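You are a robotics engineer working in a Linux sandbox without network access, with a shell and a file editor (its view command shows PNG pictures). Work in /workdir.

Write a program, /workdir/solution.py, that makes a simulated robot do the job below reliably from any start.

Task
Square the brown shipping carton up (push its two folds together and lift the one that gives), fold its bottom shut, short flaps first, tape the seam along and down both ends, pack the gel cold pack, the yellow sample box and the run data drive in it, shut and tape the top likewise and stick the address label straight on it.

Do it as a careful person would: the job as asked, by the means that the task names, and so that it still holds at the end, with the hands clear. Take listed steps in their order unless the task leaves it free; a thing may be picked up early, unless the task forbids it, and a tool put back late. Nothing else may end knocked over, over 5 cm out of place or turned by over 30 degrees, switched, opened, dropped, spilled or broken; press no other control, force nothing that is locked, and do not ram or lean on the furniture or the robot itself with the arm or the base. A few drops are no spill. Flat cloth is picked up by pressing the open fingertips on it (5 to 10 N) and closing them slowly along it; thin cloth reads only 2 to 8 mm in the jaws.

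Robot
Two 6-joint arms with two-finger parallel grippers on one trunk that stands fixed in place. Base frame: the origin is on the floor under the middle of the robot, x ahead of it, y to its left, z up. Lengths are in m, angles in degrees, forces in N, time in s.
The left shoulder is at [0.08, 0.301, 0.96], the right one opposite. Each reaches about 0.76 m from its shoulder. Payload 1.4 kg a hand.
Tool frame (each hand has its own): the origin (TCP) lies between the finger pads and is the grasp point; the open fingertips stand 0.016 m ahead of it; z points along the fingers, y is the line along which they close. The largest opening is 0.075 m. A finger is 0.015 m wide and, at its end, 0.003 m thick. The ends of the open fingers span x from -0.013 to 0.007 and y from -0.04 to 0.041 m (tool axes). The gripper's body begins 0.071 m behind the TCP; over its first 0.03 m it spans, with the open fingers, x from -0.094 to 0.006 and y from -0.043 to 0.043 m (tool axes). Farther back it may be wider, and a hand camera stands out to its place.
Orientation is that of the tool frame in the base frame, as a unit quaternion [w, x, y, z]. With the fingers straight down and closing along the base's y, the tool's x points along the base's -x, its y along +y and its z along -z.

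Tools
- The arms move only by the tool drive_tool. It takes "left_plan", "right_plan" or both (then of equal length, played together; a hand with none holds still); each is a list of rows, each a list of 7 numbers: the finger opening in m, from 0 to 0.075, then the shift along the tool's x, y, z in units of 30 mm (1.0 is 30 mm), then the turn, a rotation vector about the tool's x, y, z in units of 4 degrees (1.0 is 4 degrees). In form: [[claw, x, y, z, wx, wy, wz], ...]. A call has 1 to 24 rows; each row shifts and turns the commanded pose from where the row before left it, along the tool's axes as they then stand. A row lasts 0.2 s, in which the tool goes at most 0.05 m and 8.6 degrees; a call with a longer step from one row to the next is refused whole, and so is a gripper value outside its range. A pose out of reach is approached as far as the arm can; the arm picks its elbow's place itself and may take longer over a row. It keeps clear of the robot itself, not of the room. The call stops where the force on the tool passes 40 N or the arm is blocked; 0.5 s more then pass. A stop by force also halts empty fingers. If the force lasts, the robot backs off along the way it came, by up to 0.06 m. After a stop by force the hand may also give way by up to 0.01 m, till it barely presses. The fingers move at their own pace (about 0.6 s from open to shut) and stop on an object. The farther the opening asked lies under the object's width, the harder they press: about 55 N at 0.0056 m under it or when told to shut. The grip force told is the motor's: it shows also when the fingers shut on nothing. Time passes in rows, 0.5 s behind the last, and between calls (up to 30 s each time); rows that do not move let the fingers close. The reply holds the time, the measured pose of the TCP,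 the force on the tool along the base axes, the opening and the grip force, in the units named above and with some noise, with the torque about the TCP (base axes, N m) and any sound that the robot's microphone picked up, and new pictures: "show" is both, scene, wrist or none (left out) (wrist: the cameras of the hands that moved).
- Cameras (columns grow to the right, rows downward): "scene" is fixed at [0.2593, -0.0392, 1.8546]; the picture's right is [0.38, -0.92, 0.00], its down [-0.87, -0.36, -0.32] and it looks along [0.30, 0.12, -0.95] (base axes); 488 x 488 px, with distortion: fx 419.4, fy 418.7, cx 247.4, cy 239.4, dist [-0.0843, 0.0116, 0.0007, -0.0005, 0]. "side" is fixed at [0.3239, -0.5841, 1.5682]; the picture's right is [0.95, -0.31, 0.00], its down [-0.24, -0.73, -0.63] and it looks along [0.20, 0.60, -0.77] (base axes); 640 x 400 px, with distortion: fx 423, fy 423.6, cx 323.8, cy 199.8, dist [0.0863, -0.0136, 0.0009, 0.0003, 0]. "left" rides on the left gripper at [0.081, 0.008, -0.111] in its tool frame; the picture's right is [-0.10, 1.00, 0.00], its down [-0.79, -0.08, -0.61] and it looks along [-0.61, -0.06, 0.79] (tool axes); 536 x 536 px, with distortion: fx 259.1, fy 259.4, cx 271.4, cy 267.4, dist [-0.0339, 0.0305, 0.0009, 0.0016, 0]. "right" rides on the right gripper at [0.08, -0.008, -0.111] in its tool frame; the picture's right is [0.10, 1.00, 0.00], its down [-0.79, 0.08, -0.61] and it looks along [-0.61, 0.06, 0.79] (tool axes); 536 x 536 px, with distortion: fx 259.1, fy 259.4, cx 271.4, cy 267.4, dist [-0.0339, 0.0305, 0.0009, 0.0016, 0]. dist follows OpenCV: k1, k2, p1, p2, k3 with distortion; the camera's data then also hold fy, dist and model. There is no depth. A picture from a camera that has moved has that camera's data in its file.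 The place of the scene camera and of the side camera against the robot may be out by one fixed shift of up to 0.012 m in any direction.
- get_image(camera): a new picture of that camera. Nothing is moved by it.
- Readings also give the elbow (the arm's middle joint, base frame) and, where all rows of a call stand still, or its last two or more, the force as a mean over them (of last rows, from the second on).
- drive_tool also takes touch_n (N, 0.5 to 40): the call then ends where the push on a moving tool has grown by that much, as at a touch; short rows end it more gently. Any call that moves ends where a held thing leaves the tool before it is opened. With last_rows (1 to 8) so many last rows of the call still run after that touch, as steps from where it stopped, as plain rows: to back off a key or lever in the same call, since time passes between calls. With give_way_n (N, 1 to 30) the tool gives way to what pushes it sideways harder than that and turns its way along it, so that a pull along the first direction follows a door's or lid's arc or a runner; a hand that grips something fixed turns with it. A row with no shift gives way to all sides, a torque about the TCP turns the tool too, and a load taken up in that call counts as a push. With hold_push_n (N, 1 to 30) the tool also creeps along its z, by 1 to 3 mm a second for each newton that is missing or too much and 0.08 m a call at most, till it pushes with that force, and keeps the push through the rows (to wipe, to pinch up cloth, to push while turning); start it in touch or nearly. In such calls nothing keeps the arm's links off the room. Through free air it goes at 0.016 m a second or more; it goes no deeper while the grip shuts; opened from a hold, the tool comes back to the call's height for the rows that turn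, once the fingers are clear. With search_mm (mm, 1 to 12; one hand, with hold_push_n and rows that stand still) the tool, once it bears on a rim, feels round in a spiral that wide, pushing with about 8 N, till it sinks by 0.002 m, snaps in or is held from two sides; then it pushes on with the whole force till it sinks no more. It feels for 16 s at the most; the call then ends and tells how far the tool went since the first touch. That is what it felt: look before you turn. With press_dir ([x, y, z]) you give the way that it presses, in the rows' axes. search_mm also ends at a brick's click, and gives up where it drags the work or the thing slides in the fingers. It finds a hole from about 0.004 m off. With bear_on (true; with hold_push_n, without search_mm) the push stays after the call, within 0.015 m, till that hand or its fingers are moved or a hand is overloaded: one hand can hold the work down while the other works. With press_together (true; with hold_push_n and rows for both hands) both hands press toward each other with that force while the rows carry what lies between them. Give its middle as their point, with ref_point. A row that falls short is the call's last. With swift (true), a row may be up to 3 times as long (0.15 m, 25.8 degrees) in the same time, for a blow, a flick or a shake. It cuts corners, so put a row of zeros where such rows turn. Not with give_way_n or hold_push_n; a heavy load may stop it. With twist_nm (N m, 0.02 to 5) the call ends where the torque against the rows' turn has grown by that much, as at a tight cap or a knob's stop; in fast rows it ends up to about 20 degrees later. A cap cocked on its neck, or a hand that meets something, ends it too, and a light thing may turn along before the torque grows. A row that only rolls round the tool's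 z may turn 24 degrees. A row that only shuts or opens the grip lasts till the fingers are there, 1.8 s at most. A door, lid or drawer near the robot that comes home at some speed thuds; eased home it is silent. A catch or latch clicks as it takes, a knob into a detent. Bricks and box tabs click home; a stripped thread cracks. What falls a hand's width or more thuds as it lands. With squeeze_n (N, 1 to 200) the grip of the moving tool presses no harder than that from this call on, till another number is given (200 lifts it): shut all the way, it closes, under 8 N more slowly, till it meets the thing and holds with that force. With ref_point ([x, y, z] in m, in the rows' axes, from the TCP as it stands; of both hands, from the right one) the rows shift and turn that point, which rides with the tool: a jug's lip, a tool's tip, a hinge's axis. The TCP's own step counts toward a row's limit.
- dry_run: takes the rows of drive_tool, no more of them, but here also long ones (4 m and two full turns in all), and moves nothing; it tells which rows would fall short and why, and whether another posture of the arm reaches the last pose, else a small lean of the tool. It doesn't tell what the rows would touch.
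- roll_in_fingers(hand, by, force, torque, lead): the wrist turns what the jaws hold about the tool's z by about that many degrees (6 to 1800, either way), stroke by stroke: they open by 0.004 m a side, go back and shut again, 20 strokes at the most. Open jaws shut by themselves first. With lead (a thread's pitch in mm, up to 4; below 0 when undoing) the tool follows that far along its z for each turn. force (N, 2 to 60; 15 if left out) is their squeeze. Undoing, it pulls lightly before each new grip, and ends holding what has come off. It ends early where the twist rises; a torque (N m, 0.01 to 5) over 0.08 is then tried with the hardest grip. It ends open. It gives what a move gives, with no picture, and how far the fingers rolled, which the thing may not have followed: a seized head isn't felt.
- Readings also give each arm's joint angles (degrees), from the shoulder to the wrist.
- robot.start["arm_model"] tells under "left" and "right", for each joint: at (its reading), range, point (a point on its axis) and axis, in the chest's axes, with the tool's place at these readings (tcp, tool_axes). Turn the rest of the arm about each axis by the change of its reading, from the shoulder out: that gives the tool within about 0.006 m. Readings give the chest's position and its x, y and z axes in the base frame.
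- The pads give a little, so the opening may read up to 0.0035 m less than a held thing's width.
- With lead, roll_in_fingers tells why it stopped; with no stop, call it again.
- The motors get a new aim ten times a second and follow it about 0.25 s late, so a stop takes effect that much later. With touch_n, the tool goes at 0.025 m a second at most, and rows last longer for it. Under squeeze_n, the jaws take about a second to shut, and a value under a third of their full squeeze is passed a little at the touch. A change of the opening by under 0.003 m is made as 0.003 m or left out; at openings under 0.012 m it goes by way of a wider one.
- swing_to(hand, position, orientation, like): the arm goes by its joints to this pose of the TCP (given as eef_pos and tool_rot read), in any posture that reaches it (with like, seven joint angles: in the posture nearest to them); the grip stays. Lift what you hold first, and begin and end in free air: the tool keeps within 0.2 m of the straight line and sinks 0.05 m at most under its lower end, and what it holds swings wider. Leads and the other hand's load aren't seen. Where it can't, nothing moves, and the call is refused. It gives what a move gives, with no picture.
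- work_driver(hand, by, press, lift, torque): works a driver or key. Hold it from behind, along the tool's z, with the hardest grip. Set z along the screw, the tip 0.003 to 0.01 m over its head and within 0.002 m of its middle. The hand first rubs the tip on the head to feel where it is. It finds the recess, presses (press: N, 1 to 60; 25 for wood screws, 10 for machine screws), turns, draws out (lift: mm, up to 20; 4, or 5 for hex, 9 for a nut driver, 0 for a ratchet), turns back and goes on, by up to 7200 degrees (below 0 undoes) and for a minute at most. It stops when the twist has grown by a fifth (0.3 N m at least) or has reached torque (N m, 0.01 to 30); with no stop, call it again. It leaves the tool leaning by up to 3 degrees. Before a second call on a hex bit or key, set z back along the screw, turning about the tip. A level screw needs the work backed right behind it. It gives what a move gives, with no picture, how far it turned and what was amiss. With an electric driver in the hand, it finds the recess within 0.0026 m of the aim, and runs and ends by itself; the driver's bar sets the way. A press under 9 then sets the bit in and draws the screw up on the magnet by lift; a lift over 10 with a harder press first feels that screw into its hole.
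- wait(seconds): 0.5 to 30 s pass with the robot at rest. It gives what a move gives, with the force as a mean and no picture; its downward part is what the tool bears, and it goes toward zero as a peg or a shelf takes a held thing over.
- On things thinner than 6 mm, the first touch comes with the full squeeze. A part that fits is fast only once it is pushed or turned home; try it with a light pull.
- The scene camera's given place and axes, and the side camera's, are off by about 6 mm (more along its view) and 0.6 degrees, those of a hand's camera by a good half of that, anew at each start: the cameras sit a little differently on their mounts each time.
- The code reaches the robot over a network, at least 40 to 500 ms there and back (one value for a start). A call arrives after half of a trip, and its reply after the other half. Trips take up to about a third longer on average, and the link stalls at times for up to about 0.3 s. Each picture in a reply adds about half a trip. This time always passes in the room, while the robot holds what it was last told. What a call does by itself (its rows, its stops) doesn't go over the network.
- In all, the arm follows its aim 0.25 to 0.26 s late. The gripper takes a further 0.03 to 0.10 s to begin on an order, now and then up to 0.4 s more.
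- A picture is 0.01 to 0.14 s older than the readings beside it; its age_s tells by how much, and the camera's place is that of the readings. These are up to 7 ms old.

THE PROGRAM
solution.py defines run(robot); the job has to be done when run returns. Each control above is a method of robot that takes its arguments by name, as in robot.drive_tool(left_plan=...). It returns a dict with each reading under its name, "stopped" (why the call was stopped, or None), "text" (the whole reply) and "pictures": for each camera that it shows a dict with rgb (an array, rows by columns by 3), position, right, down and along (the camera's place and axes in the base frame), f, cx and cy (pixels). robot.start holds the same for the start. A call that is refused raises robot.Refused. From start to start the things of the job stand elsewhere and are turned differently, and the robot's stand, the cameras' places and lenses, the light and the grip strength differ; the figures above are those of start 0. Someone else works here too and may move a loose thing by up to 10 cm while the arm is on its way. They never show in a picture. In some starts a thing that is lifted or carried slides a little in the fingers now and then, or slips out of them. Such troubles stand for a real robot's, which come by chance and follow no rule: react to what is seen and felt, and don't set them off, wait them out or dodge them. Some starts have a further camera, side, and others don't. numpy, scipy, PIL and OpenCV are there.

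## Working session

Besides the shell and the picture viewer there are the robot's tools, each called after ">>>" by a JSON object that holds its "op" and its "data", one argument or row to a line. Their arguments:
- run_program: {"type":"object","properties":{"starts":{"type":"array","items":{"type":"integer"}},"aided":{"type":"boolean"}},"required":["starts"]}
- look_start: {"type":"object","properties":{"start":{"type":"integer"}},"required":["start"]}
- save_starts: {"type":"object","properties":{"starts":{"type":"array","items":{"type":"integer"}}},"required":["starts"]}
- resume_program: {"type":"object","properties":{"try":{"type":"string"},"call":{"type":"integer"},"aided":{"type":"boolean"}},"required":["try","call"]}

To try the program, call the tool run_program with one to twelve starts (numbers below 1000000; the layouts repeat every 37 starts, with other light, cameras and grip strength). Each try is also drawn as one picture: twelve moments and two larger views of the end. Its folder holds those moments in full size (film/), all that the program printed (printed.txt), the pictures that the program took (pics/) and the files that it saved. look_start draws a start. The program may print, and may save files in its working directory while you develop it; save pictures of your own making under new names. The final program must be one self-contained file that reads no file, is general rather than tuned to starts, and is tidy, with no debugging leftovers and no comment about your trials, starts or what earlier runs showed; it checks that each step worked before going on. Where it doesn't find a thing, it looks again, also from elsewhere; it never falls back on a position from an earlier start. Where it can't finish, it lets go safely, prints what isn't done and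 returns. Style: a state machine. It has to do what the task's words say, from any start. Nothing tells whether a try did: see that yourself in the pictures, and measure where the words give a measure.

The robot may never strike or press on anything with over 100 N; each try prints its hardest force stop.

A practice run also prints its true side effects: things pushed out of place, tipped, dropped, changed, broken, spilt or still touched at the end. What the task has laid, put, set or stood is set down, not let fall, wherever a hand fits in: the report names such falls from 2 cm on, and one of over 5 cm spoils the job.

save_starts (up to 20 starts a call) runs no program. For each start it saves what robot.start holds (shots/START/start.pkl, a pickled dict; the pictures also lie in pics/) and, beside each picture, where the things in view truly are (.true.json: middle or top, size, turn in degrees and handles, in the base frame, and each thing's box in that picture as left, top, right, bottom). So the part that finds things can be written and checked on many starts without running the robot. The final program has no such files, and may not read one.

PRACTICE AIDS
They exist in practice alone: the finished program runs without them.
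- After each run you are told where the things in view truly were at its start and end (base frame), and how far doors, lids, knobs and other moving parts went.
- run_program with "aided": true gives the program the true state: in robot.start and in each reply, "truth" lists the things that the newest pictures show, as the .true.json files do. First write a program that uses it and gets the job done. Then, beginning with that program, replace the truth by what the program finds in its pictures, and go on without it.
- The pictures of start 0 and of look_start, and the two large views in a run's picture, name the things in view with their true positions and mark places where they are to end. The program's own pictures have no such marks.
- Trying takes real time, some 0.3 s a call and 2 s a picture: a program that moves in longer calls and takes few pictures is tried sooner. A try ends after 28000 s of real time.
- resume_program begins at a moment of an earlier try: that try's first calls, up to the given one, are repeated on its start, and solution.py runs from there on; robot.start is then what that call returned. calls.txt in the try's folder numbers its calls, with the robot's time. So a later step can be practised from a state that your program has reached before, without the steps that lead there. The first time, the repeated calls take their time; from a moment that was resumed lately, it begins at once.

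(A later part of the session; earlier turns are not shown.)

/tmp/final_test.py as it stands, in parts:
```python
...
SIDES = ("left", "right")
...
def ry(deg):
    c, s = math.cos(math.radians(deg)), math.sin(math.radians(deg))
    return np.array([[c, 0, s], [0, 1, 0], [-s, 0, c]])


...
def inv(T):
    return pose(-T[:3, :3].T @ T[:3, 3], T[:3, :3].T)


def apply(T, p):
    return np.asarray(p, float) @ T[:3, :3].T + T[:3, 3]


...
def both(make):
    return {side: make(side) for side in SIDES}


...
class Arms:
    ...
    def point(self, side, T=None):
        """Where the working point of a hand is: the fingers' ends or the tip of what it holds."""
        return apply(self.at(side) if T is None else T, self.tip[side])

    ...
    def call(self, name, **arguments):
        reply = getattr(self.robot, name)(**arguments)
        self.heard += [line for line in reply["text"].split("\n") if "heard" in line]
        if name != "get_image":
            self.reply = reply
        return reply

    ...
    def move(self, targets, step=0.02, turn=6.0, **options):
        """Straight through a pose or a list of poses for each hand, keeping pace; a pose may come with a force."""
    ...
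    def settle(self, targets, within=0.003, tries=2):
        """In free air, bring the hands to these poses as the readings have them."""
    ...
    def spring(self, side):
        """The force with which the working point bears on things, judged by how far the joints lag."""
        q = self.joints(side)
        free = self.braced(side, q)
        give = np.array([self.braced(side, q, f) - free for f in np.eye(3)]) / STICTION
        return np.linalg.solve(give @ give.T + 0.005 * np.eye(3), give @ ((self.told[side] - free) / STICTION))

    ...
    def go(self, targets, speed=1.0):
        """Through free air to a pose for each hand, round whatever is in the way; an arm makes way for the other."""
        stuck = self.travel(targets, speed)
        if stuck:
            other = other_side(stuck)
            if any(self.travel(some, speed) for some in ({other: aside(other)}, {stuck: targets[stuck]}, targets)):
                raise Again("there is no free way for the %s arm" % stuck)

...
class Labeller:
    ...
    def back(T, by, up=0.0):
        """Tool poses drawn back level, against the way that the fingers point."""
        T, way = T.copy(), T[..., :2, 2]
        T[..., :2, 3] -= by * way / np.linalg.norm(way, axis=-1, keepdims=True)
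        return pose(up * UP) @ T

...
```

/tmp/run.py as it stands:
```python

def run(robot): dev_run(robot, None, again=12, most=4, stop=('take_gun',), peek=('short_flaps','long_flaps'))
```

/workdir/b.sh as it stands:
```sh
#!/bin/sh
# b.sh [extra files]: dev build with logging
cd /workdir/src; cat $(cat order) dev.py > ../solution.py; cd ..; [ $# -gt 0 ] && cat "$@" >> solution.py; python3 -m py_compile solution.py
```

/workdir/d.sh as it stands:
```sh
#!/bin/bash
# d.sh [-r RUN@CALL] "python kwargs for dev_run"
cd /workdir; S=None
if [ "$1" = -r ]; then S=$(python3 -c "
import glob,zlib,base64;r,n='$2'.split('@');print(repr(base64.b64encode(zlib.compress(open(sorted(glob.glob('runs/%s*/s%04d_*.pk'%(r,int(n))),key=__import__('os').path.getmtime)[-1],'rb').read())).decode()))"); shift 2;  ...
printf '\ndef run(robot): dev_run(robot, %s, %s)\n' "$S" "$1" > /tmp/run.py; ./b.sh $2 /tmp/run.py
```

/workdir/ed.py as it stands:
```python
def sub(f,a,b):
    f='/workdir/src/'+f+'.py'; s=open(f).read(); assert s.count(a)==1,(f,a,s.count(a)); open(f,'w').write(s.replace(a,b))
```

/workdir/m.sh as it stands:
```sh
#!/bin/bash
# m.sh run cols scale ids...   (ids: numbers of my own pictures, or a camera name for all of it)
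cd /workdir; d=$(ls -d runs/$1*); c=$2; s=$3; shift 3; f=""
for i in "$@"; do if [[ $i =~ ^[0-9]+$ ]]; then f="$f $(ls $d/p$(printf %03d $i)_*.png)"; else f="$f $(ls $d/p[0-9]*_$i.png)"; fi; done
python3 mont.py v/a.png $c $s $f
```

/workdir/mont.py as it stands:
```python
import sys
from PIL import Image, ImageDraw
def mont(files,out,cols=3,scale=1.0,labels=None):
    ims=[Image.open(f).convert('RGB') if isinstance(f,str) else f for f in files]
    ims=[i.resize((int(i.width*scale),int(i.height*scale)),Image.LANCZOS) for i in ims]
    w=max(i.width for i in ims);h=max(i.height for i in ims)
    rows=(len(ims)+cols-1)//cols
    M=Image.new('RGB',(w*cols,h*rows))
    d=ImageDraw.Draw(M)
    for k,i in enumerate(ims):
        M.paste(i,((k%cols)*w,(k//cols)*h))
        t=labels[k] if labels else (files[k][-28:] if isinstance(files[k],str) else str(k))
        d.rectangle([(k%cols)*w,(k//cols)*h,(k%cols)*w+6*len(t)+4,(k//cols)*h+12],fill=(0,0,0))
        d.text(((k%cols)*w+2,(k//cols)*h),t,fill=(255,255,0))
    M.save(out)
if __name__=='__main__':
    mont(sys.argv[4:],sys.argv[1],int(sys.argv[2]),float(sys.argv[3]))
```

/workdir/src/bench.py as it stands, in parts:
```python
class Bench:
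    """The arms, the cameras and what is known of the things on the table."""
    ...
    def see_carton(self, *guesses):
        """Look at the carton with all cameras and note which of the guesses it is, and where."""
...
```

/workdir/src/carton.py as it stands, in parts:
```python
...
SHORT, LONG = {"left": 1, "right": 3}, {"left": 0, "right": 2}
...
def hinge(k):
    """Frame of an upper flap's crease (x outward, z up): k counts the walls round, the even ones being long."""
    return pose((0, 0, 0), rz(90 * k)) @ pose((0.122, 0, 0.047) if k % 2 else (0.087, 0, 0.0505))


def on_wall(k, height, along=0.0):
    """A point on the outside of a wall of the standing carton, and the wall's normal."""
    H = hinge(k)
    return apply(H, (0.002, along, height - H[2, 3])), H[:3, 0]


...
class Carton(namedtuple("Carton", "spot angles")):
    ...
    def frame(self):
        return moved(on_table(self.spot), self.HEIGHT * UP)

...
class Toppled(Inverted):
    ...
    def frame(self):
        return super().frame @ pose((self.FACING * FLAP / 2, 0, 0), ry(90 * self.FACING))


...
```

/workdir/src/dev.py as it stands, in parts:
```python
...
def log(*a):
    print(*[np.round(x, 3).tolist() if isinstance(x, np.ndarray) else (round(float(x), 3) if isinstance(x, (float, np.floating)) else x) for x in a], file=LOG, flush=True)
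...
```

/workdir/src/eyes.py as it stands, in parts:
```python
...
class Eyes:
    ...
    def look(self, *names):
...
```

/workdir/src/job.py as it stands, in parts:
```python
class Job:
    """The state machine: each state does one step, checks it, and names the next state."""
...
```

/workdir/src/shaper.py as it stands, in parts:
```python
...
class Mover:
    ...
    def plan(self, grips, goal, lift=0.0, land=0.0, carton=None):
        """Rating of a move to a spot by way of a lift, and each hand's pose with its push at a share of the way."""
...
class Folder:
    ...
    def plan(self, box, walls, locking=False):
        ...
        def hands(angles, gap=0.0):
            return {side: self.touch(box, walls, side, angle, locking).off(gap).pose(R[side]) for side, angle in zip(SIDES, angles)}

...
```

```bash
cd /workdir && cat > src/x1.py <<'E'
def angles(b, tag=''):
    b.arms.call('get_image', camera='side'); T = DEV['T']; B = b.carton.frame; a = b.arms
    log(tag, 'p%d' % DEV['pic'], [T[n]['now'] for n in ('left bottom flap', 'right bottom flap', 'front bottom flap', 'back bottom flap', 'back wall', 'back top flap', 'front top flap')],
        (apply(inv(B), T['back bottom flap']['pivot']) * 1000).round(), *[x for k in SIDES for x in (k[0], (apply(inv(B), a.point(k)) * 1000).round(), (B[:3, :3].T @ a.spring(k)).round())], (B[:3, :3].T @ a.force('left')).round())
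    return T['back bottom flap']['now']
def long_flaps(job):
    f, arms, b = job.folder, job.arms, job.bench
    for manner in (anyhow, lambda x, y, z: (z > 0.6) & (x < 0.1)):
        globals()['anyhow'] = manner
        box = b.carton; value, hands = f.plan(box, LONG); n = box.frame[:3, 0]; log(value, -n @ hands((0, 0))['left'][:3, :3])
        arms.claw = both(lambda side: 0.0)
        arms.go(hands((0, 0), 0.03)); arms.settle(hands((0, 0), 0.012)); a = 0
        for force in (3, 6, 8, 11, 15):
            T = hands((a, a)); arms.move({'left': (T['left'], -force * n), 'right': (T['right'], force * n)}, 0.006)
            a = angles(b, force)
            if a > 22: break
        b.eyes.look('left', 'right', 'scene')
        arms.move(hands((0, 0), 0.0), 0.01); arms.move(hands((0, 0), 0.03)); b.see_carton()
        if a > 22: break
    return 'done'
Job.long_flaps = long_flaps
E
./d.sh -r 104_start274@372 "again=12, most=14" src/x1.py
```

```text
(no output)
```

>>> {"op": "resume_program", "data": {
  "try": "104_start274",
  "call": 372,
  "aided": true
}}

```text
start 274: the program ran to its end; ended at 693 s after 57 calls; force stops 0; side effects: none; picture: runs/105_start274/film.png
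truly, at the start (base frame, m): brown shipping carton middle [0.516, 0.061, 0.742], turned -77.0 degrees; gel cold pack middle [0.528, 0.516, 0.757], turned -168.0 degrees; brown shipping carton inside top [0.473, 0.051, 0.828], turned -77.0 degrees; yellow sample box middle [0.537, 0.425, 0.765], turned -171.0 degrees; run data drive middle [0.546, 0.333, 0.754], turned -175.0 degrees; address label middle [0.501, -0.457, 0.821], turned -87.0 degrees; brown shipping carton front bottom flap middle [0.425, 0.04, 0.742], turned to 0.0 degrees (shut 90.0, open 0.0); brown shipping carton left bottom flap middle [0.421, 0.075, 0.749], turned to 0.0 degrees (shut 90.0, open 0.0); brown shipping carton back bottom flap middle [0.463, -0.125, 0.752], turned to 0.0 degrees (shut 90.0, open 0.0); brown shipping carton right bottom flap middle [0.475, -0.159, 0.745], turned to -0.0 degrees (shut 90.0, open 0.0); brown shipping carton left wall middle [0.508, 0.096, 0.749], turned to 2.0 degrees (shut 90.0, open 0.0); brown shipping carton back wall middle [0.554, -0.104, 0.752], turned to 178.0 degrees (shut 90.0, open 0.0); outgoing goods board middle [0.537, 0.425, 0.742], turned -174.0 degrees; brown shipping carton left top flap middle [0.596, 0.116, 0.749], turned to 0.0 degrees (shut 90.0, open 0.0); brown shipping carton front top flap middle [0.608, 0.083, 0.742], turned to 0.0 degrees (shut 90.0, open 0.0); blue tape gun middle [0.535, -0.301, 0.774], turned 13.0 degrees
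truly, at the end (base frame, m): brown shipping carton middle [0.48, 0.096, 0.742], turned -25.0 degrees; gel cold pack middle [0.528, 0.516, 0.757], turned -168.0 degrees; brown shipping carton inside top [0.461, 0.056, 0.828], turned -25.0 degrees; yellow sample box middle [0.537, 0.425, 0.765], turned -171.0 degrees; run data drive middle [0.546, 0.333, 0.754], turned -175.0 degrees; address label middle [0.501, -0.457, 0.821], turned -87.0 degrees; brown shipping carton left top flap middle [0.41, 0.228, 0.829], turned to -0.1 degrees (shut 90.0, open 0.0); brown shipping carton left wall middle [0.372, 0.147, 0.829], turned to 87.8 degrees (shut 90.0, open 0.0); brown shipping carton back top flap middle [0.525, 0.179, 0.914], turned to 1.4 degrees (shut 90.0, open 0.0); brown shipping carton back wall middle [0.485, 0.094, 0.915], turned to 92.2 degrees (shut 90.0, open 0.0); brown shipping carton left bottom flap middle [0.392, 0.086, 0.827], turned to 90.2 degrees (shut 90.0, open 0.0); brown shipping carton back bottom flap middle [0.446, 0.009, 0.914], turned to 1.9 degrees (shut 90.0, open 0.0); brown shipping carton front top flap middle [0.519, 0.181, 0.743], turned to 1.2 degrees (shut 90.0, open 0.0); brown shipping carton front bottom flap middle [0.446, 0.025, 0.774], turned to 49.0 degrees (shut 90.0, open 0.0); brown shipping carton right bottom flap middle [0.534, 0.018, 0.83], turned to 88.3 degrees (shut 90.0, open 0.0); brown shipping carton right top flap middle [0.631, 0.125, 0.828], turned to 0.1 degrees (shut 90.0, open 0.0)
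truly, parts that move: brown shipping carton front bottom flap turns from 90 (shut) to 0 (open) degrees: 0 at the start, -0.2 to 90.3 on the way, 49 at the end; brown shipping carton left bottom flap turns from 90 (shut) to 0 (open) degrees: 0 at the start, 0 to 156.3 on the way, 90.2 at the end; brown shipping carton back bottom flap turns from 90 (shut) to 0 (open) degrees: 0 at the start, -8.6 to 15 on the way, 1.9 at the end; brown shipping carton right bottom flap turns from 90 (shut) to 0 (open) degrees: -0 at the start, -0 to 151.7 on the way, 88.3 at the end; brown shipping carton left wall turns from 90 (shut) to 0 (open) degrees: 2 at the start, 2 to 135 on the way, 87.8 at the end; brown shipping carton back wall turns from 90 (shut) to 0 (open) degrees: 178 at the start, 45 to 178 on the way, 92.2 at the end; brown shipping carton left top flap turns from 90 (shut) to 0 (open) degrees: 0 at the start, -0.1 to 0 on the way, -0.1 at the end; brown shipping carton front top flap turns from 90 (shut) to 0 (open) degrees: 0 at the start, -0.4 to 6 on the way, 1.2 at the end
```

```bash
cd /workdir; sed 's/\.0\b//g' runs/105_start274/log.txt | cut -c1-200; ./m.sh 105_start274 3 1 152 154 156
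```

```text
STATE long_flaps #372 sim 622 real 0 cpu 1
1 [0.563, -0.197, 0.803]
3 p149 [92, 90.1, 50.3, 3.7, 92.3, 1.3, 0.1] [87, -1, 52] l [88, -3, 117] [-2, 2, -1] r [-90, 0, 29] [2, 0, -0] [5, -3, 0]
6 p150 [92, 90.1, 50.3, 4.7, 92.3, 1.3, -0.2] [81, 5, 92] l [75, 2, 121] [-3, 1, -1] r [-86, 1, 32] [4, -0, -0] [3, -2, 0]
8 p151 [92, 90.1, 50.3, 4.7, 92.3, 1.3, -0.2] [78, 10, 99] l [71, 4, 125] [-5, 0, -1] r [-86, 1, 31] [6, 0, 1] [4, 1, 1]
11 p152 [92, 90.1, 50.3, 7.4, 92.3, 1.3, -0.2] [76, 12, 107] l [64, 6, 134] [-6, 1, -3] r [-86, 2, 31] [8, 0, 1] [6, -1, 3]
15 p153 [92, 90.1, 50.3, 10.1, 92.3, 1.3, -0.2] [62, 24, 131] l [46, 16, 154] [-7, 1, -6] r [-85, 3, 32] [11, 0, 2] [7, 0, 4]
SEE p160 Inverted [0.452, -0.006, 61.277] [3, 89, 51, 93] 0.82 sk -1 | in [0.446, -0.004, 0.921, 61] tilt 90 wall 88 b [92, 90, 50, 1] t [0, None, 0, 2]
0.539 [-0.762, -0.066, 0.645]
3 p161 [91.9, 89.9, 50.2, 4.3, 92.3, 1.5, 0] [89, -1, 52] l [90, -4, 112] [-2, 0, -0] r [-89, -3, 31] [2, -0, 0] [4, -4, 2]
6 p162 [91.8, 89.9, 50.2, 6.3, 92.3, 1.4, -0.2] [84, -2, 86] l [77, -3, 120] [-4, -0, -2] r [-86, -2, 33] [4, -0, 1] [4, -1, 2]
8 p163 [91.8, 89.9, 50.2, 10.1, 92.3, 1.4, -0.2] [84, -2, 86] l [72, -5, 124] [-6, -0, -3] r [-86, -1, 33] [6, -0, 1] [6, -1, 2]
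11 p164 [91.8, 89.9, 50.2, 15, 92.3, 1.4, -0.3] [79, -6, 100] l [57, -9, 135] [-7, 1, -3] r [-85, -0, 33] [9, -0, 1] [7, -1, 5]
15 p165 [90.2, 88.3, 49, 1.9, 92.2, 1.4, 1.2] [53, 15, 40] l [-9, 14, 137] [-0, 1, 0] r [-27, 6, 103] [0, 0, 0] [-1, 0, 0]
SEE p172 Inverted [0.469, 0.057, 64.858] [1, 89, 37, 94] 0.26 sk -2 | front [0.48, 0.096, 65] wall 88 b [90, 88, 49, 2] t [0, None, 1, 1]
SEE p172 Inverted [0.502, 0.133, 65.76] [-7, 91, 55, 95] 0.42 sk 0 | front [0.48, 0.096, 65] wall 88 b [90, 88, 49, 2] t [0, None, 1, 1]
SEE p176 Inverted [0.467, 0.056, 65.767] [10, 90, 36, 96] 0.24 sk -2 | front [0.48, 0.096, 65] wall 88 b [90, 88, 49, 2] t [0, None, None, 1]
SEE p176 Inverted [0.501, 0.134, 65.433] [-6, 92, 92, 99] 0.47 sk 0 | front [0.48, 0.096, 65] wall 88 b [90, 88, 49, 2] t [0, None, None, 1]
SEE p180 Inverted [0.471, 0.071, 53.411] [10, 90, 90, 97] 0.27 sk 8 | front [0.48, 0.096, 65] wall 88 b [90, 88, 49, 2] t [0, 0, 1, 1]
SEE p180 Inverted [0.501, 0.134, 65.423] [6, 93, 93, 102] 0.43 sk 0 | front [0.48, 0.096, 65] wall 88 b [90, 88, 49, 2] t [0, 0, 1, 1]
!! END state = job.step(state)
  File "solution.py", line 2531, in step
    return getattr(self, state)()
           ~~~~~~~~~~~~~~~~~~~~^^
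  File "solution.py", line 2653, in long_flaps
    arms.move(hands((0, 0), 0), 0.01); arms.move(hands((0, 0), 0.03)); b.see_carton()
                                                                         ~~~~~~~~~~~~^^
  File "solution.py", line 1410, in see_carton
    raise GiveUp("the carton wasn't recognised")
<run_path>.GiveUp: the carton wasn't recognised

END long_flaps #429 real 145
```

View /workdir/v/a.png

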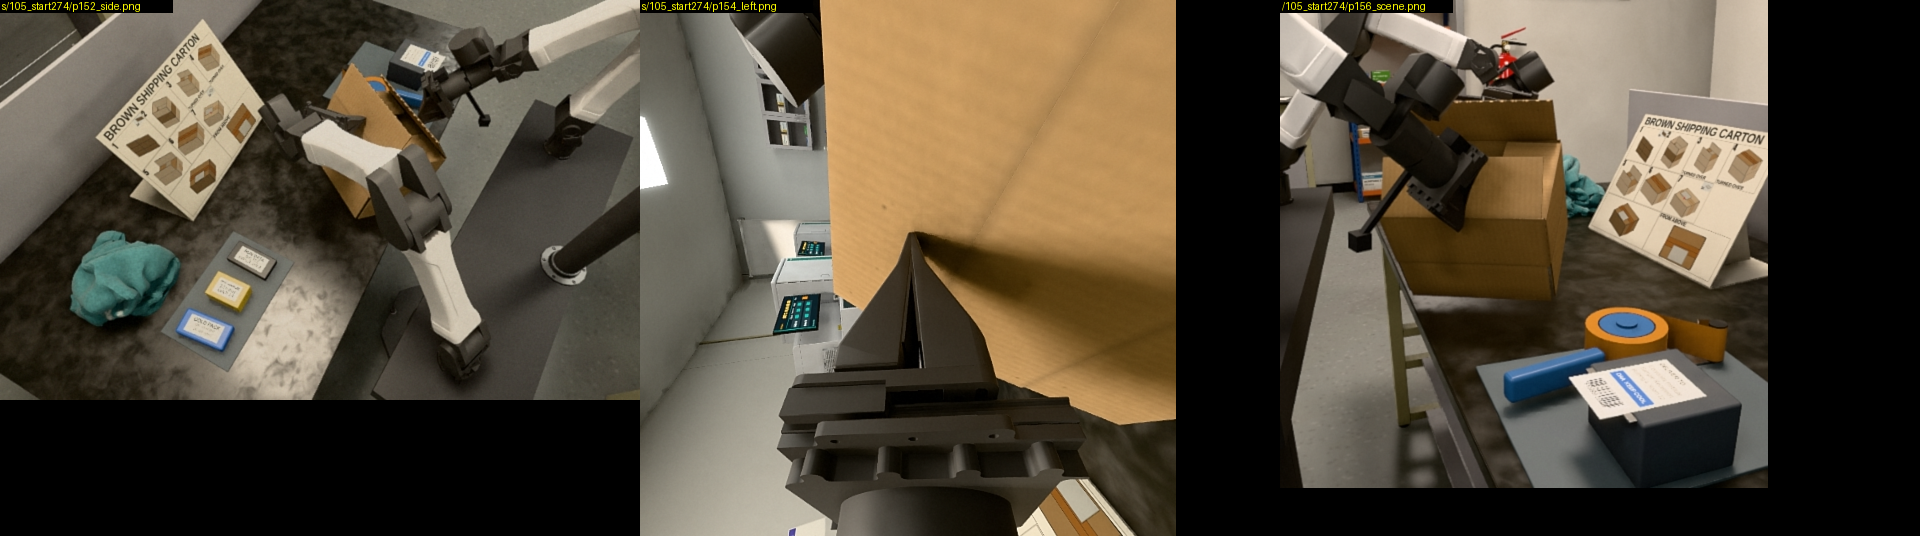

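```bash
cd /workdir && cat > /tmp/e.py <<'E'
from ed import sub
sub('shaper','on_wall(walls[side], 0.032)','on_wall(walls[side], 0.037)')
sub('shaper','''            flaps = {side: box.frame[:3, :3] @ hinge(walls[side])[:3, :3] @ ry(lean) for side, lean in zip(walls, bending * (10 - angles))}
''','''            dips = angles - 10 if bending.all() else np.maximum(bending * np.interp(angles, (0, 40, 70, 160), (15, 42, 60, 150)), 20)
            flaps = {side: box.frame[:3, :3] @ hinge(walls[side])[:3, :3] @ ry(-dip) for side, dip in zip(walls, dips)}
''')
sub('shaper','''-0.015, 0.025) for side, v''','''-0.015, 0.025 * bending.all()) for side, v''')
sub('shaper','''and let them spring back. Gives the angles reached."""''','''and let them spring back. Gives the angles reached.
        Against a prop both hands bear down as well, or the carton would tip over it."""''')
sub('shaper','''        arms.settle(hands(starts, 0.012))
''','''        ends = ends if bending.all() else np.minimum(ends, 100)
        arms.settle(hands(starts, 0.012))
''')
E
PYTHONPATH=. python3 /tmp/e.py; cat > src/x1.py <<'E'
def angles(b, tag='', picture=True):
    b.arms.call('get_image', camera=b.eyes.fixed[-1]); T = DEV['T']; B = b.carton.frame; a = b.arms
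    log(tag, [round(T[n]['now']) for n in ('left bottom flap', 'right bottom flap', 'front bottom flap', 'back bottom flap')],
        [(apply(inv(B), T[n + ' bottom flap']['pivot']) * 1000).round().tolist() for n in ('back', 'front')], *[x for k in SIDES for x in (k[0], (apply(inv(B), a.point(k)) * 1000).round(), (B[:3, :3].T @ a.spring(k)).round())])
Bench.peek = lambda b, tag, picture=True: picture or DEV['state'] not in DEV['peek'] or angles(b, tag)
E
./d.sh -r 104_start274@372 "again=12, most=5, stop=('take_gun',), peek=('long_flaps',)" src/x1.py
```

```text
(no output)
```

```bash
cd /workdir; ls; ls runs | tail -8; grep -n "class Folder" -A 260 src/shaper.py | head -330
```

```text
__pycache__
b.sh
crop.py
d.sh
ed.py
final.py
find_test.py
l.sh
lay.py
layouts.pkl
lib.py
m.sh
mock.py
mont.py
old
ortho.py
p
pics
pl.sh
plan.py
r.sh
reach.sh
runs
see_test.py
shots
solution.py
src
start0
tab.py
v
102_start272
102_start282
103_start262
103_start266
104_start266
104_start273
104_start274
105_start274
267:class Folder:
268-    """Folds two opposite flaps at once, so that the pushes on the carton cancel. Angles come as (left, right)."""
269-
270-    def __init__(self, bench):
271-        self.bench, self.arms = bench, bench.arms
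272-
273-    @staticmethod
274-    def folded(box, walls, angles):
275-        bent = dict(zip(walls.values(), np.broadcast_to(angles, len(walls))))
276-        return box._replace(angles=[bent.get(k, angle) for k, angle in enumerate(box.angles)])
277-
278-    @staticmethod
279-    def props(box, walls, side):
280-        """A flap that has yielded much sooner than the other can't hold against it; its hand props the wall instead."""
281-        least = max(box.flaps(walls).min(), 0)
282-        return least < 40 and box.angles[walls[side]] > least + 20
283-
284-    def touch(self, box, walls, side, angle, locking=False):
285-        if self.props(box, walls, side):
286-            return box.touch(*on_wall(walls[side], 0.037))
287-        radius = np.interp(angle, (0, 25, 60, 90), (0.066, 0.066, 0.06, 0.05) if walls is SHORT else (0.066, 0.068, 0.069, 0.062))
288-        turn = rot((box.frame @ hinge(walls[side]))[:3, 1], -0.4 * min(angle, 135) - 0.6 * locking * min(angle, 25))
289-        return self.folded(box, walls, angle).touch(*on_flap(walls[side], angle, radius), turn)
290-
291-    def plan(self, box, walls, locking=False):
292-        angles, manner = ((0, 62, 100, 150), to_the_last) if walls is SHORT else ((0, 45, 90), anyhow)
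293-        if locking:
294-            angles, manner = (0, 25, 66), cornered_at_first
295-        touches = both(lambda side: [self.touch(box, walls, side, angle, locking) for angle in angles])
296-        R, value = attitudes(self.arms, both(lambda side: [touches[side][0].off(0.025), *touches[side]]), manner)
297-
298-        def hands(angles, gap=0.0):
299-            return {side: self.touch(box, walls, side, angle, locking).off(gap).pose(R[side]) for side, angle in zip(SIDES, angles)}
300-
301-        return max(value, 3 * value if walls is SHORT else value), hands
302-
303-    def lock(self, hands):
304-        """Bend the first two flaps in briskly: till they lie between the others, the tube buckles if the fingers slide."""
305-        box, angles = self.bench.carton, (8, 20, 32, 44)
306-        self.arms.move({side: [hands((0, 0))[side]] + [(hands((a, a))[side], -4 * self.touch(box, SHORT, side, a).normal) for a in angles]
307-                        for side in SIDES}, 0.03, 8)
308-        self.bench.peek('lock') #D
309-        return np.full(2, angles[-1] - 5.0)
310-
311-    def bend(self, walls, hands, ends):
312-        """Bend flaps to their angles or till they resist, and let them spring back. Gives the angles reached.
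313-        Against a prop both hands bear down as well, or the carton would tip over it."""
314-        arms, box = self.arms, self.bench.carton
315-        starts = rests = box.flaps(walls)
316-        bending = np.array([not self.props(box, walls, side) for side in walls])
317-        ends = ends if bending.all() else np.minimum(ends, 100)
318-        arms.settle(hands(starts, 0.012))
319-        if box.is_loose():
320-            starts = self.lock(hands)
321-        spans, reached, slid, slack = np.maximum(ends - starts, 1), starts, dict.fromkeys(walls, 0.0), 2
322-        for _ in range(6 + int(spans.max() / 7)):
323-            angles = starts + spans * min(1, np.min((reached + (11 if 10 < reached.min() < 50 else 14) - starts) / spans))
324-            dips = angles - 10 if bending.all() else np.maximum(bending * np.interp(angles, (0, 40, 70, 160), (15, 42, 60, 150)), 20)
325-            flaps = {side: box.frame[:3, :3] @ hinge(walls[side])[:3, :3] @ ry(-dip) for side, dip in zip(walls, dips)}
326-            arms.push({side: moved(T, slid[side] * flaps[side][:, 2]) for side, T in hands(angles).items()},
327-                      {side: -R[:, 0] for side, R in flaps.items()}, 1, 16)
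328-            misses = {side: v @ flaps[side] for side, v in arms.left_over(hands(angles)).items()}
329-            slid = {side: np.clip(slid[side] + 0.6 * v[2], -0.015, 0.025 * bending.all()) for side, v in misses.items()}
330-            reached = angles + bending * np.degrees([v[0] / 0.055 for v in misses.values()])
331-            self.bench.peek(reached.round(), False) #D
332-            slack += (angles > ends - 1).all()
333-            if (reached > ends - slack).all():
334-                break
335-        arms.hold(1.5)
336-        self.bench.peek('folded') #D
337-        reached = bending * reached
338-        rests = np.maximum(rests, 0.72 * reached - 18)
339-        way = [hands(a, 0.005) for a in np.linspace(reached, rests, 4)] + [hands(rests, 0.035)]
340-        arms.move({side: [stage[side] for stage in way] for side in walls})
341-        self.bench.note_carton(self.folded(box, walls, rests))
342-        log('reached', reached) #D
343-        return reached
344-
345-    def fold(self, walls, ends):
346-        box = self.bench.carton
347-        value, hands = self.plan(box, walls, box.is_loose())
348-        needs(value, "fold the flaps")
349-        self.arms.claw = both(lambda side: 0.0)
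350-        self.bench.approach(hands(box.flaps(walls), 0.03))
351-        reached = self.bend(walls, hands, ends)
352-        self.see_outcome(walls, box)
353-        return reached
354-
355-    def see_outcome(self, walls, before):
356-        """A flap may still stand, if its finger slid off; card is then seen in its old place."""
357-        bench, meant = self.bench, self.bench.carton
358-        meant = meant._replace(spot=bench.see_carton(meant, before).spot)
359-        box, share = find_carton(bench.views, meant)
360-        for side, k in walls.items():
361-            standing = self.folded(box, {side: k}, 0)
362-            if card_beyond(bench.views, box, standing) > 0.66:
363-                box, share = max((box, share), find_carton(bench.views, standing), key=lambda found: found[1])
364-                log('!! standing', side, box.angles) #D
365-        bench.note_carton(box)
```

```bash
cd /workdir; cat src/x1.py; tail -30 solution.py; cat d.sh
```

```text
def angles(b, tag='', picture=True):
    b.arms.call('get_image', camera=b.eyes.fixed[-1]); T = DEV['T']; B = b.carton.frame; a = b.arms
    log(tag, [round(T[n]['now']) for n in ('left bottom flap', 'right bottom flap', 'front bottom flap', 'back bottom flap')],
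        [(apply(inv(B), T[n + ' bottom flap']['pivot']) * 1000).round().tolist() for n in ('back', 'front')], *[x for k in SIDES for x in (k[0], (apply(inv(B), a.point(k)) * 1000).round(), (B[:3, :3].T @ a.spring(k)).round())])
Bench.peek = lambda b, tag, picture=True: picture or DEV['state'] not in DEV['peek'] or angles(b, tag)
Packer.told, Labeller.told = told_item, told_label
def parts(job): return dict(job=job, bench=job.bench, arms=job.arms, room=job.bench.room, eyes=job.bench.eyes, **{k: v for k, v in vars(job).items() if k in ('gun', 'packer', 'labeller', 'taper')})
def plain(v): return not (hasattr(v, '__dict__') and not isinstance(v, (dict, tuple)))
def snapshot(job):
    d = {n: {k: (('@', type(v).__name__, tuple(v)) if isinstance(v, Carton) else v) for k, v in vars(o).items() if plain(v) and k not in ('reply', 'robot', 'views', 'entries')} for n, o in parts(job).items()}
    return pickle.dumps((d, FAULTS, {k: v for k, v in DEV.items() if k in ('n', 'pic', 'T', 'fresh', 'state')}))
def restore(job, data):
    d, faults, dev = pickle.loads(data); FAULTS.update(faults); DEV.update(dev)
    for n, o in parts(job).items():
        for k, v in d.get(n, {}).items(): setattr(o, k, globals()[v[1]](*v[2]) if isinstance(v, tuple) and len(v) == 3 and isinstance(v[0], str) else v)
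    return dev['state']
def dev_run(robot, saved=None, stop=(), peek=(), first=None, again=0, most=3):
    DEV['job'] = job = Job(robot); state = 'survey'; t0 = time.time()
    if saved: state = restore(job, zlib.decompress(base64.b64decode(saved)))
    state = first or state; DEV['peek'] = peek; DEV['again'] = again
    try:
        while state != 'done':
            DEV['state'] = state; open('s%04d_%s.pk' % (DEV['n'], state), 'wb').write(snapshot(job))
            log('STATE', state, '#%d' % DEV['n'], 'sim', round(job.arms.reply['time']), 'real', round(time.time() - t0), 'cpu', round(time.process_time()))
            if state in stop or job.visits[state] >= most + 3 * (state in ('square', 'take_gun', 'pack', 'short_flaps')): break
            state = job.step(state)
    except Exception: log('!! END', traceback.format_exc()[-500:])
    log('END', state, '#%d' % DEV['n'], 'real', round(time.time() - t0))
def angles(b, tag='', picture=True):
    b.arms.call('get_image', camera=b.eyes.fixed[-1]); T = DEV['T']; B = b.carton.frame; a = b.arms
    log(tag, [round(T[n]['now']) for n in ('left bottom flap', 'right bottom flap', 'front bottom flap', 'back bottom flap')],
        [(apply(inv(B), T[n + ' bottom flap']['pivot']) * 1000).round().tolist() for n in ('back', 'front')], *[x for k in SIDES for x in (k[0], (apply(inv(B), a.point(k)) * 1000).round(), (B[:3, :3].T @ a.spring(k)).round())])
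Bench.peek = lambda b, tag, picture=True: picture or DEV['state'] not in DEV['peek'] or angles(b, tag)

def run(robot): dev_run(robot, 'eJytWwt8TMf+T5qHiFCPUI+KvWhEWs9wW202s0StiKhQBPXY7J5kd7PZs3bPRiJCNOLxd/xVnVyt19WLKiG01KPIJKh4BC1ClejmopKIG7mlStE7cx77ztlNaz+fmDNzfjPz/X3n9/vNb845cv0L4qN82F8OE0H7aclkBl8EZmhMGsrE0C2UpE5HKCkNqUe1ZrGkWU8RRmYVKxVkohR61QyzgYn3pYN1pDJtxmyFTmfC1RYmNWmkZqToFAZU98O39anWqjmfGcfQwclGMo3QzyBTUpgxdHOzXmkkFCZCxdD+OiKFYugAoyZVTTGLGDQVQSUrlGkIRAe9Od2Q1XeGkjQSfdPNOkqjMBoVWQwdaFIqdAoMjg5gZVCporIMBG55SfMWs3TJYjRtBELjG82MGTNm1B/ox/4T70MxybFBL3FU+KAZEbwAipyhIplpSNOOJrWZkiBlJZTCQEgQNZJkkqLIdATHgGBJKDUhSSV0EkSXSoJbGLqz9UYWodORsyUmRbpBR6COmQz9ivWm0ayXqBSUQqIyajIIhm7vOhVFGhi6rYnS8F10imQ0FalHwgYki5tY2VQ0FCaJIcx0QDKhV6q5xTToFErCxF430xGKFB1BMepQOmSGkVCidaWMZiWFOFK/QjfTqzgyVzHxPvlMrG8yw1HmG+8f77+IUXeiX0qxI1Ld1ZXGpbG5NbKEr55k1gNtWM2gMz3LIE+rj7TLzVN+fWuEdiDICfdfm5w7qP8laK07/u6DInnVnNCiO43ct8kxCAbd0nE91APUUVgn9WBHjd5BeI/N339wS0w9eP14XdWoLWeseEcxHXL237UI7UCQE+4v+jZ07uh/WV4M3jauZiKG+Xnn95Oar68Hf1u/dumzimNWzEUfRT7a+VaV0A4EOeG+cuuTmNvKay8Gcysn6xUD3KlrXhf9pXrQv+WqlW9M/8YKOK53y2eaeVVCOxDkhPvbI8N2Ra2oeDGAgwRHEYU6RDu2V1z7evDr2K2Rn6eds0INvbkob5zlutAOBDnhft2O7e0+PFcBG4PQNPtVqFRGwmTi3F0U79TQ0Rt96utB3Dyp5aPs3db5N2YkDjgYahHagSBnpbZsfMTJ0ZUvBm8wRZI6ZLYKo4pRT6dbpJKkyiTU48y0v5rQqVAQogOVCiOFo5evDAX2OH0GYaRQ0HdV0C+fVa9jH1mrBW+/fw1Ytq6ThA3eDVuFTlBsCUiQ4Wnd0ML1kpzrPhXckITInqxLz93cYaLsR+2zIQU+cTJLSHK7P96YxPZehMIbCpVGjV48QCR02xz/r8p6kHd4d9rnuv1WwhaVnP7s3X0XhXYgyIkT9icJbqYizcksUx1wHE4eYL+hzXW3oflyOxniXmFM5zYAf4pkVyFC3dpV4UCOuv47vu50vc3c5iXPlocUXt0QXqLtLM9peXmyLGPDnTc+PJkomz89pE/H4uGyFusvddq0tBe3EG0aH2/VI/9lJ6ZGyFoM3HNKPllWcnvgqdLdS6fIwk0Va3deTZSdWFW2L2B/oixgw4R9uV2CSvB4CLSJ0FONQbWtjf7BzO1TwuphRO3i0MigT+DCJ3umtNp1FnydtP+91lkXwP7lteN1xEn4cvOxGTtv3gLp/feufDXjDmyxpmecZl4ZyDZfpU69UQqH3tJUHn27Gp4/EDkswHwLzuy0+sslygav1sad8jaE0/vdMccWVsMu8re2WFZcg+0ygoc2BN0An3d486A25ByYaszZEhVUDnNKF2y8+dNdsPa/kfTq7tfB5j4/k9WHTsM15y+WHOtxE/57+5fFI4ecAyOqzy48sKAaZt7ee/zYx94hRHQqdYrZHJ1y4Z66jfXSTPtRGkNjdAuu6Dz4020NFxKSPxJIKDTTgbMJNmlzmqgQcdHGoWrGWZ7Coy32/mDF0YcR5TCK/d3kXc8C1nyKf1WAa78olNCTLTYyHnQaD9qPh6BSRk26J6ji6+D68wT1z4yHFsCsN5mNBLMCRTY1gaPvNMy1kSTTuXQwGWfqXDQIYDN4d6HXmu0N8pTtIZi5VhNE3B7mrnLdmGUuyL+bCN2Hbb94XzTjjaWxIb0/eDkGBcaY7NC+Ui5I0/4GUucuu+Bg3nACgZZYKgYiKmqPNyCk+A91ADyIEAyil0mSgjJr78H0GWFwAPP8VPtD9mBWL/vKI5jgKz2k+M8OTAClSG4CJciUoRglVzb194jibHkIwLJny0cL69KcP05I+osiuVyWDaaED4nBc4VkERBdF+M2XJd8uynaHgnZ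NtYjEuTCUmnwpJikIXujnZEM8BpJ9jK1KBL/iWM8Irnz+7ZGkQz0Gknt+jRRJGs+newRiUm9slEkUV4jSdqtF0XSr1LlEcnTbbMaRTLIayRlR2eJIvlWYvCIpG2erFEkg71GMriCEkUyRZXtVThxQvKyw/nUgwf1fZgFJkVOY/EsrZFAdF2M23B9ofJUsT2e0tNDPeLplp8mHTbzdvTna4cLeNq5nD89YIqvngvqdoWxmK607wTRdTFuw/WYEzsdMAVf8ezVON5jTMFXNgmYWjueLz0AmrVpHiAaLrDhdluHUIiuj+A2XFd98/8OgF4L9ExSkVwh7dKvMvow1U4AFGx90CIOJW57JhgwzcRysybnYDG6LsZtuD59qiXGHkplzxEeoRwIy5fitUJbmysU8ZDnCOWxAxTdkgtNhoLDP/5Tr7znCkU85tlDKRrSBtpDOfdJbZOh4D3xbHl5tB2Ulx1OzR5WKSBzPlh8PY81GPD782J0fQS34fr2OU8c8PQaMNIjnhVHzVL8N7u4m9Q9HvGlssczs7BBFE+rPuM84qnI1EhvbukiJdvmvS0kMbZTehPIeb02ENqDiQ295ABms0HqjXvHoNNuDHLvd3gwLe2eEbzAYOMNmrrEAzi/s0cTxD2X8ADkeU4zkDJoMjtxfunCYnQNcRuu39l62oGWHDDBIxCyrd876Xd+l57KKJY6ARE3lj3RzcDhM0lgYFS2tEvBZy5APvvF/8h3f5twZPPC+UCWZvIKCDrOSe3SbgGIuFfbTxw2gI5B1xC34fqHuv4OjHSd8r5XQNA+6Y4R8URm9Y6ywz5ds6If3JoPckO00BmIqetksJNsBjdMvBudkbGr2BsgOMFzw4h4HmM/8a+FRVJsL7iNX5riF2gj4mnM268XFZNrWsDLYcOB36pe0BnIyk/Px4xMCQdHlvYEnX6L+is28ndPNmKdOGmFP7T3IrQ0xS/QRt4UBXL+Vo8jw7PKo9vvnw/GbCFcgCz5NQmmTGoGTkcOPUIV+oOm2wh+rkE2/lzDR3gs1OjxX5DQal7ywUdsMxqRyOJf4ASkaDIJFftSKsCkJPQEOhybNCqCIeiAdPx2DktpKdSz8ecKz29vav4qoQPEP0LC1ekpcGBiy/3P1+SAK2/c2qJWHYdv1U3cELZxMJC1KFyxY9c+lgOtWXTIQb1rdrzaayoc/fTLlXHfDwXZm+rqv/hnFrgi+VF79VARmHU7rTo24ivwVolvYmh4IUeryKOUg6ZXhp24OBKeL0io86kbC++faR2dssQMCv5e8duimu9g9IXJRX1nloKx1aWjpk3c4/GpTz8fn7HtZitgK92CN9sfaw5++COjdf6KNODX7sKaMdcvwMDMB+qLlo9A6scTzm5dWCI89dEpTJQbc4piRx32ia+Pz/zv63vtYyzgVpeErd8u2wXmnVlZOjkqUpaYd/370gPj4OuLV8UN7jcW7N1Yk/0kvz1QKY68NiF5LZwa9naPL559Aeomdkx7PGgBUBf+mNphbzdwelOm+ZbvWfCoqmrj9BF34bzzcUOTFj6Gvu3aJy3yfQh6Tb39Xm9lc5kpeXW4paMcRESnfz313fEwc0BsvjGqO/z4/8Ycz1Oegob9Dw59ufwklKwalqEfWQxvL2457unYWeCX6k7Ru0Y1gITuy/rP+bYMLr//3s4ySzmsLYj6al3BLzBna0Gq/pJfSVNtpKkG0NQF/jMLqO6gfic26Nnh7Hvqnf8B7KNw7J5++PUP+yxcTaYTzBja36AwpqGymZGgzEa9iYn3MeMHLAbCyMkZNQYTow7MYdjX1oHpGpOJ4KQC8dmNF+OusW/ip+wG7K9mOojN+3SsCB1g0OCXsmNM5kaCQwhnrjPv6uJ+TZ6zEFZqZdsaxo0C4U8jCSJSDi43zHrvuWItnL5ObWwhPQ16F7xryXy1DDbVehpzF2H+0nEFc1/ZHQ93D8/unvDzRDhsUcbhgQ3jgXH++ZvYutYdl568V3UfdvTbfrdy+uUmWxfrXpgzXz2TQPnSfgaNkolnaN/3WSbbJxvJ2XqJSa0xIMZSJfwLI3Yt9Ip0/JbcvQQdiEIiZSRwfJSDH1onJ1xo2C6HpUvfjD+x9b4c1AUNCK/JrCBwzJzDS507kHg3P+yAHBy81v272zOHyYEBd9v2lKD9shSzGXkJ/8QMrapGRzHxU+jgFJKkZqA1njGHG6NWv3r5ez+9Iwf3tv1+R7dsOGF2fv2Mo/JxFEKd27UnUCM7huX2zKFL3xyNLvLaouHGykH1kCSkwUVCe1KQOWLYdCVYOksOduzAmmTJwSerqMPaeU8I7WkkIy8hOKjaM6gW76MtFzreQd1QXzTm2i03xz86jwAGavTsxmFF9qpbTiW8GO2HP0NgB/uxgdVSDndLjqPh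3kdqZ1569su+EXZIz/br/M/ijFNycFxQggPIc2l297rbisTNPRtPVcLI17hH9EinOVXyotBsu9m/Prrig4iHx+x42izI8DzN9MBTTRg2i26IJ+d33FaUzjfsIHJ0yEEFMgrVlK4IIseUHcTDEQ8RyN5yUIgX5NxVOfiYMyIrRIunpdTOe3yt+/fY1hxfFdtszbHdztY4P5DDSjD33kq1CVnwu5+dLslrawdwDzasx9eQ0fGECxmaAHBCiXuAtVLWSm1jmunW+LMU/pMZCf4IyIYx3L3VuXSwgb/RsxIjkoO5wuLWs4wEE3QztUKv0qHYPI2zVAtvoJAWRO+HsoZAKHC6lIEkUaBnYz7tr8jUmLhud3nLghasiGGzTXUcwjNIihO7MZhlTw5yuYBhc3/aT0+iyAF+4yNHc/xRzwzSQOjZnrKJuWy7bVzkDylGUk+556iXe45ce9hIuoojXv0GOTyEAMUWLJCD/2CXOLqC0N5nZVipK/Xrv+rTaiLyZCH41CPZwJ6VhEL7C56ZJ0f7kB8XCtQAF2q0j4S5XeOuwIv2MbYcWVx4Cv5pn/A93PLBfvvVJD5ce9j4+AmvlHG3HH6DbPnk3iEIEwfOgY/rvJnAQ4JTClKN8VHFvjZcI4e1HL3u+BAiOyyx2okwN8fHxEWe+WiNP4lrkgu5dLCxcRkxgMKyHH7Kwwf38Kr36+LAxlVBt38sfv2lkLhvbHG+ETaAwAYQYeMSF4nlcGwjbEzi9zAxNpqz8QF/bWijoZtIJGEl7UKIi+cKmYF7xYSZbRfgvoti/57OjiqH1k3HOiivWDvWd8QVY1fNK8VskjbFXMl9AYpdYYOEvxx8ybmxi2IT6srR76yoYi2TdWbbd4r2uZzTHcccrorbh+XwIheY0LaHQ/r43xxyuIuCu5YIWuxkIXcScjhZJB+J+RzOxzWHs239Qlfn3cQaHSo4CRsWBdaP/aKTNDg5Zw8Rq7RKi21uNWiqjqvMDp5plcrk0j+Enovkfyluu3pFrZCSsOsMHpR7XudW3K7kSkRPsU3MDRM/CHu3dRdxx4RNCkV3yfF1HpkQ2dzFdjAnJu57EaNasg7qtUU4Sou5dA2XkDnw4CpVzenwl3Yu11FrhSyC5QEe5AYR5SGEe/WRQhAq4UDNOb7jDUe/t7AGPhtlqEK6X4M3qM4bHfy+WDi7FQumu4dbXevZjU9SvfF7Pm9FiENJM5VK4rWx/4jRDrl7AafI5XJOucNmHkkOGpRxqascfI8VSayTA4o/qQgaEJ41KGKTWqsqSIO2+HCJ8dl9lGmH391tJ/Rs6k7K4Q9DsQt84R79Bd50QIVw4HJG7wX/ruiDuUzOcReUiCV9Ttuga8b1ArbBG7yxwVP4RHvhv39qG2zF4bWPCsKiNBIgnTo4uYmLokJwcD0LuYhaI4TYWajxlM7hLOQ6uhAphLMQHyq8OAuZ6YAUdGxl//eC9igiM4Hy1Z7jy0t8+SNfWvjyZ76s48unfBnox5Wt+bIzX3bny0hcDvHVDuHrsXyZwJeTUBn/TKvEhV5L4iJVm83fzMOlwdfMfkhHEYy6hXkx0/d/MAeidA==', again=12, most=5, stop=('take_gun',), peek=('long_flaps',))
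#!/bin/bash
# d.sh [-r RUN@CALL] "python kwargs for dev_run"
cd /workdir; S=None
if [ "$1" = -r ]; then S=$(python3 -c "
import glob,zlib,base64;r,n='$2'.split('@');print(repr(base64.b64encode(zlib.compress(open(sorted(glob.glob('runs/%s*/s%04d_*.pk'%(r,int(n))),key=__import__('os').path.getmtime)[-1],'rb').read())).decode()))"); shift 2; fi
printf '\ndef run(robot): dev_run(robot, %s, %s)\n' "$S" "$1" > /tmp/run.py; ./b.sh $2 /tmp/run.py
```

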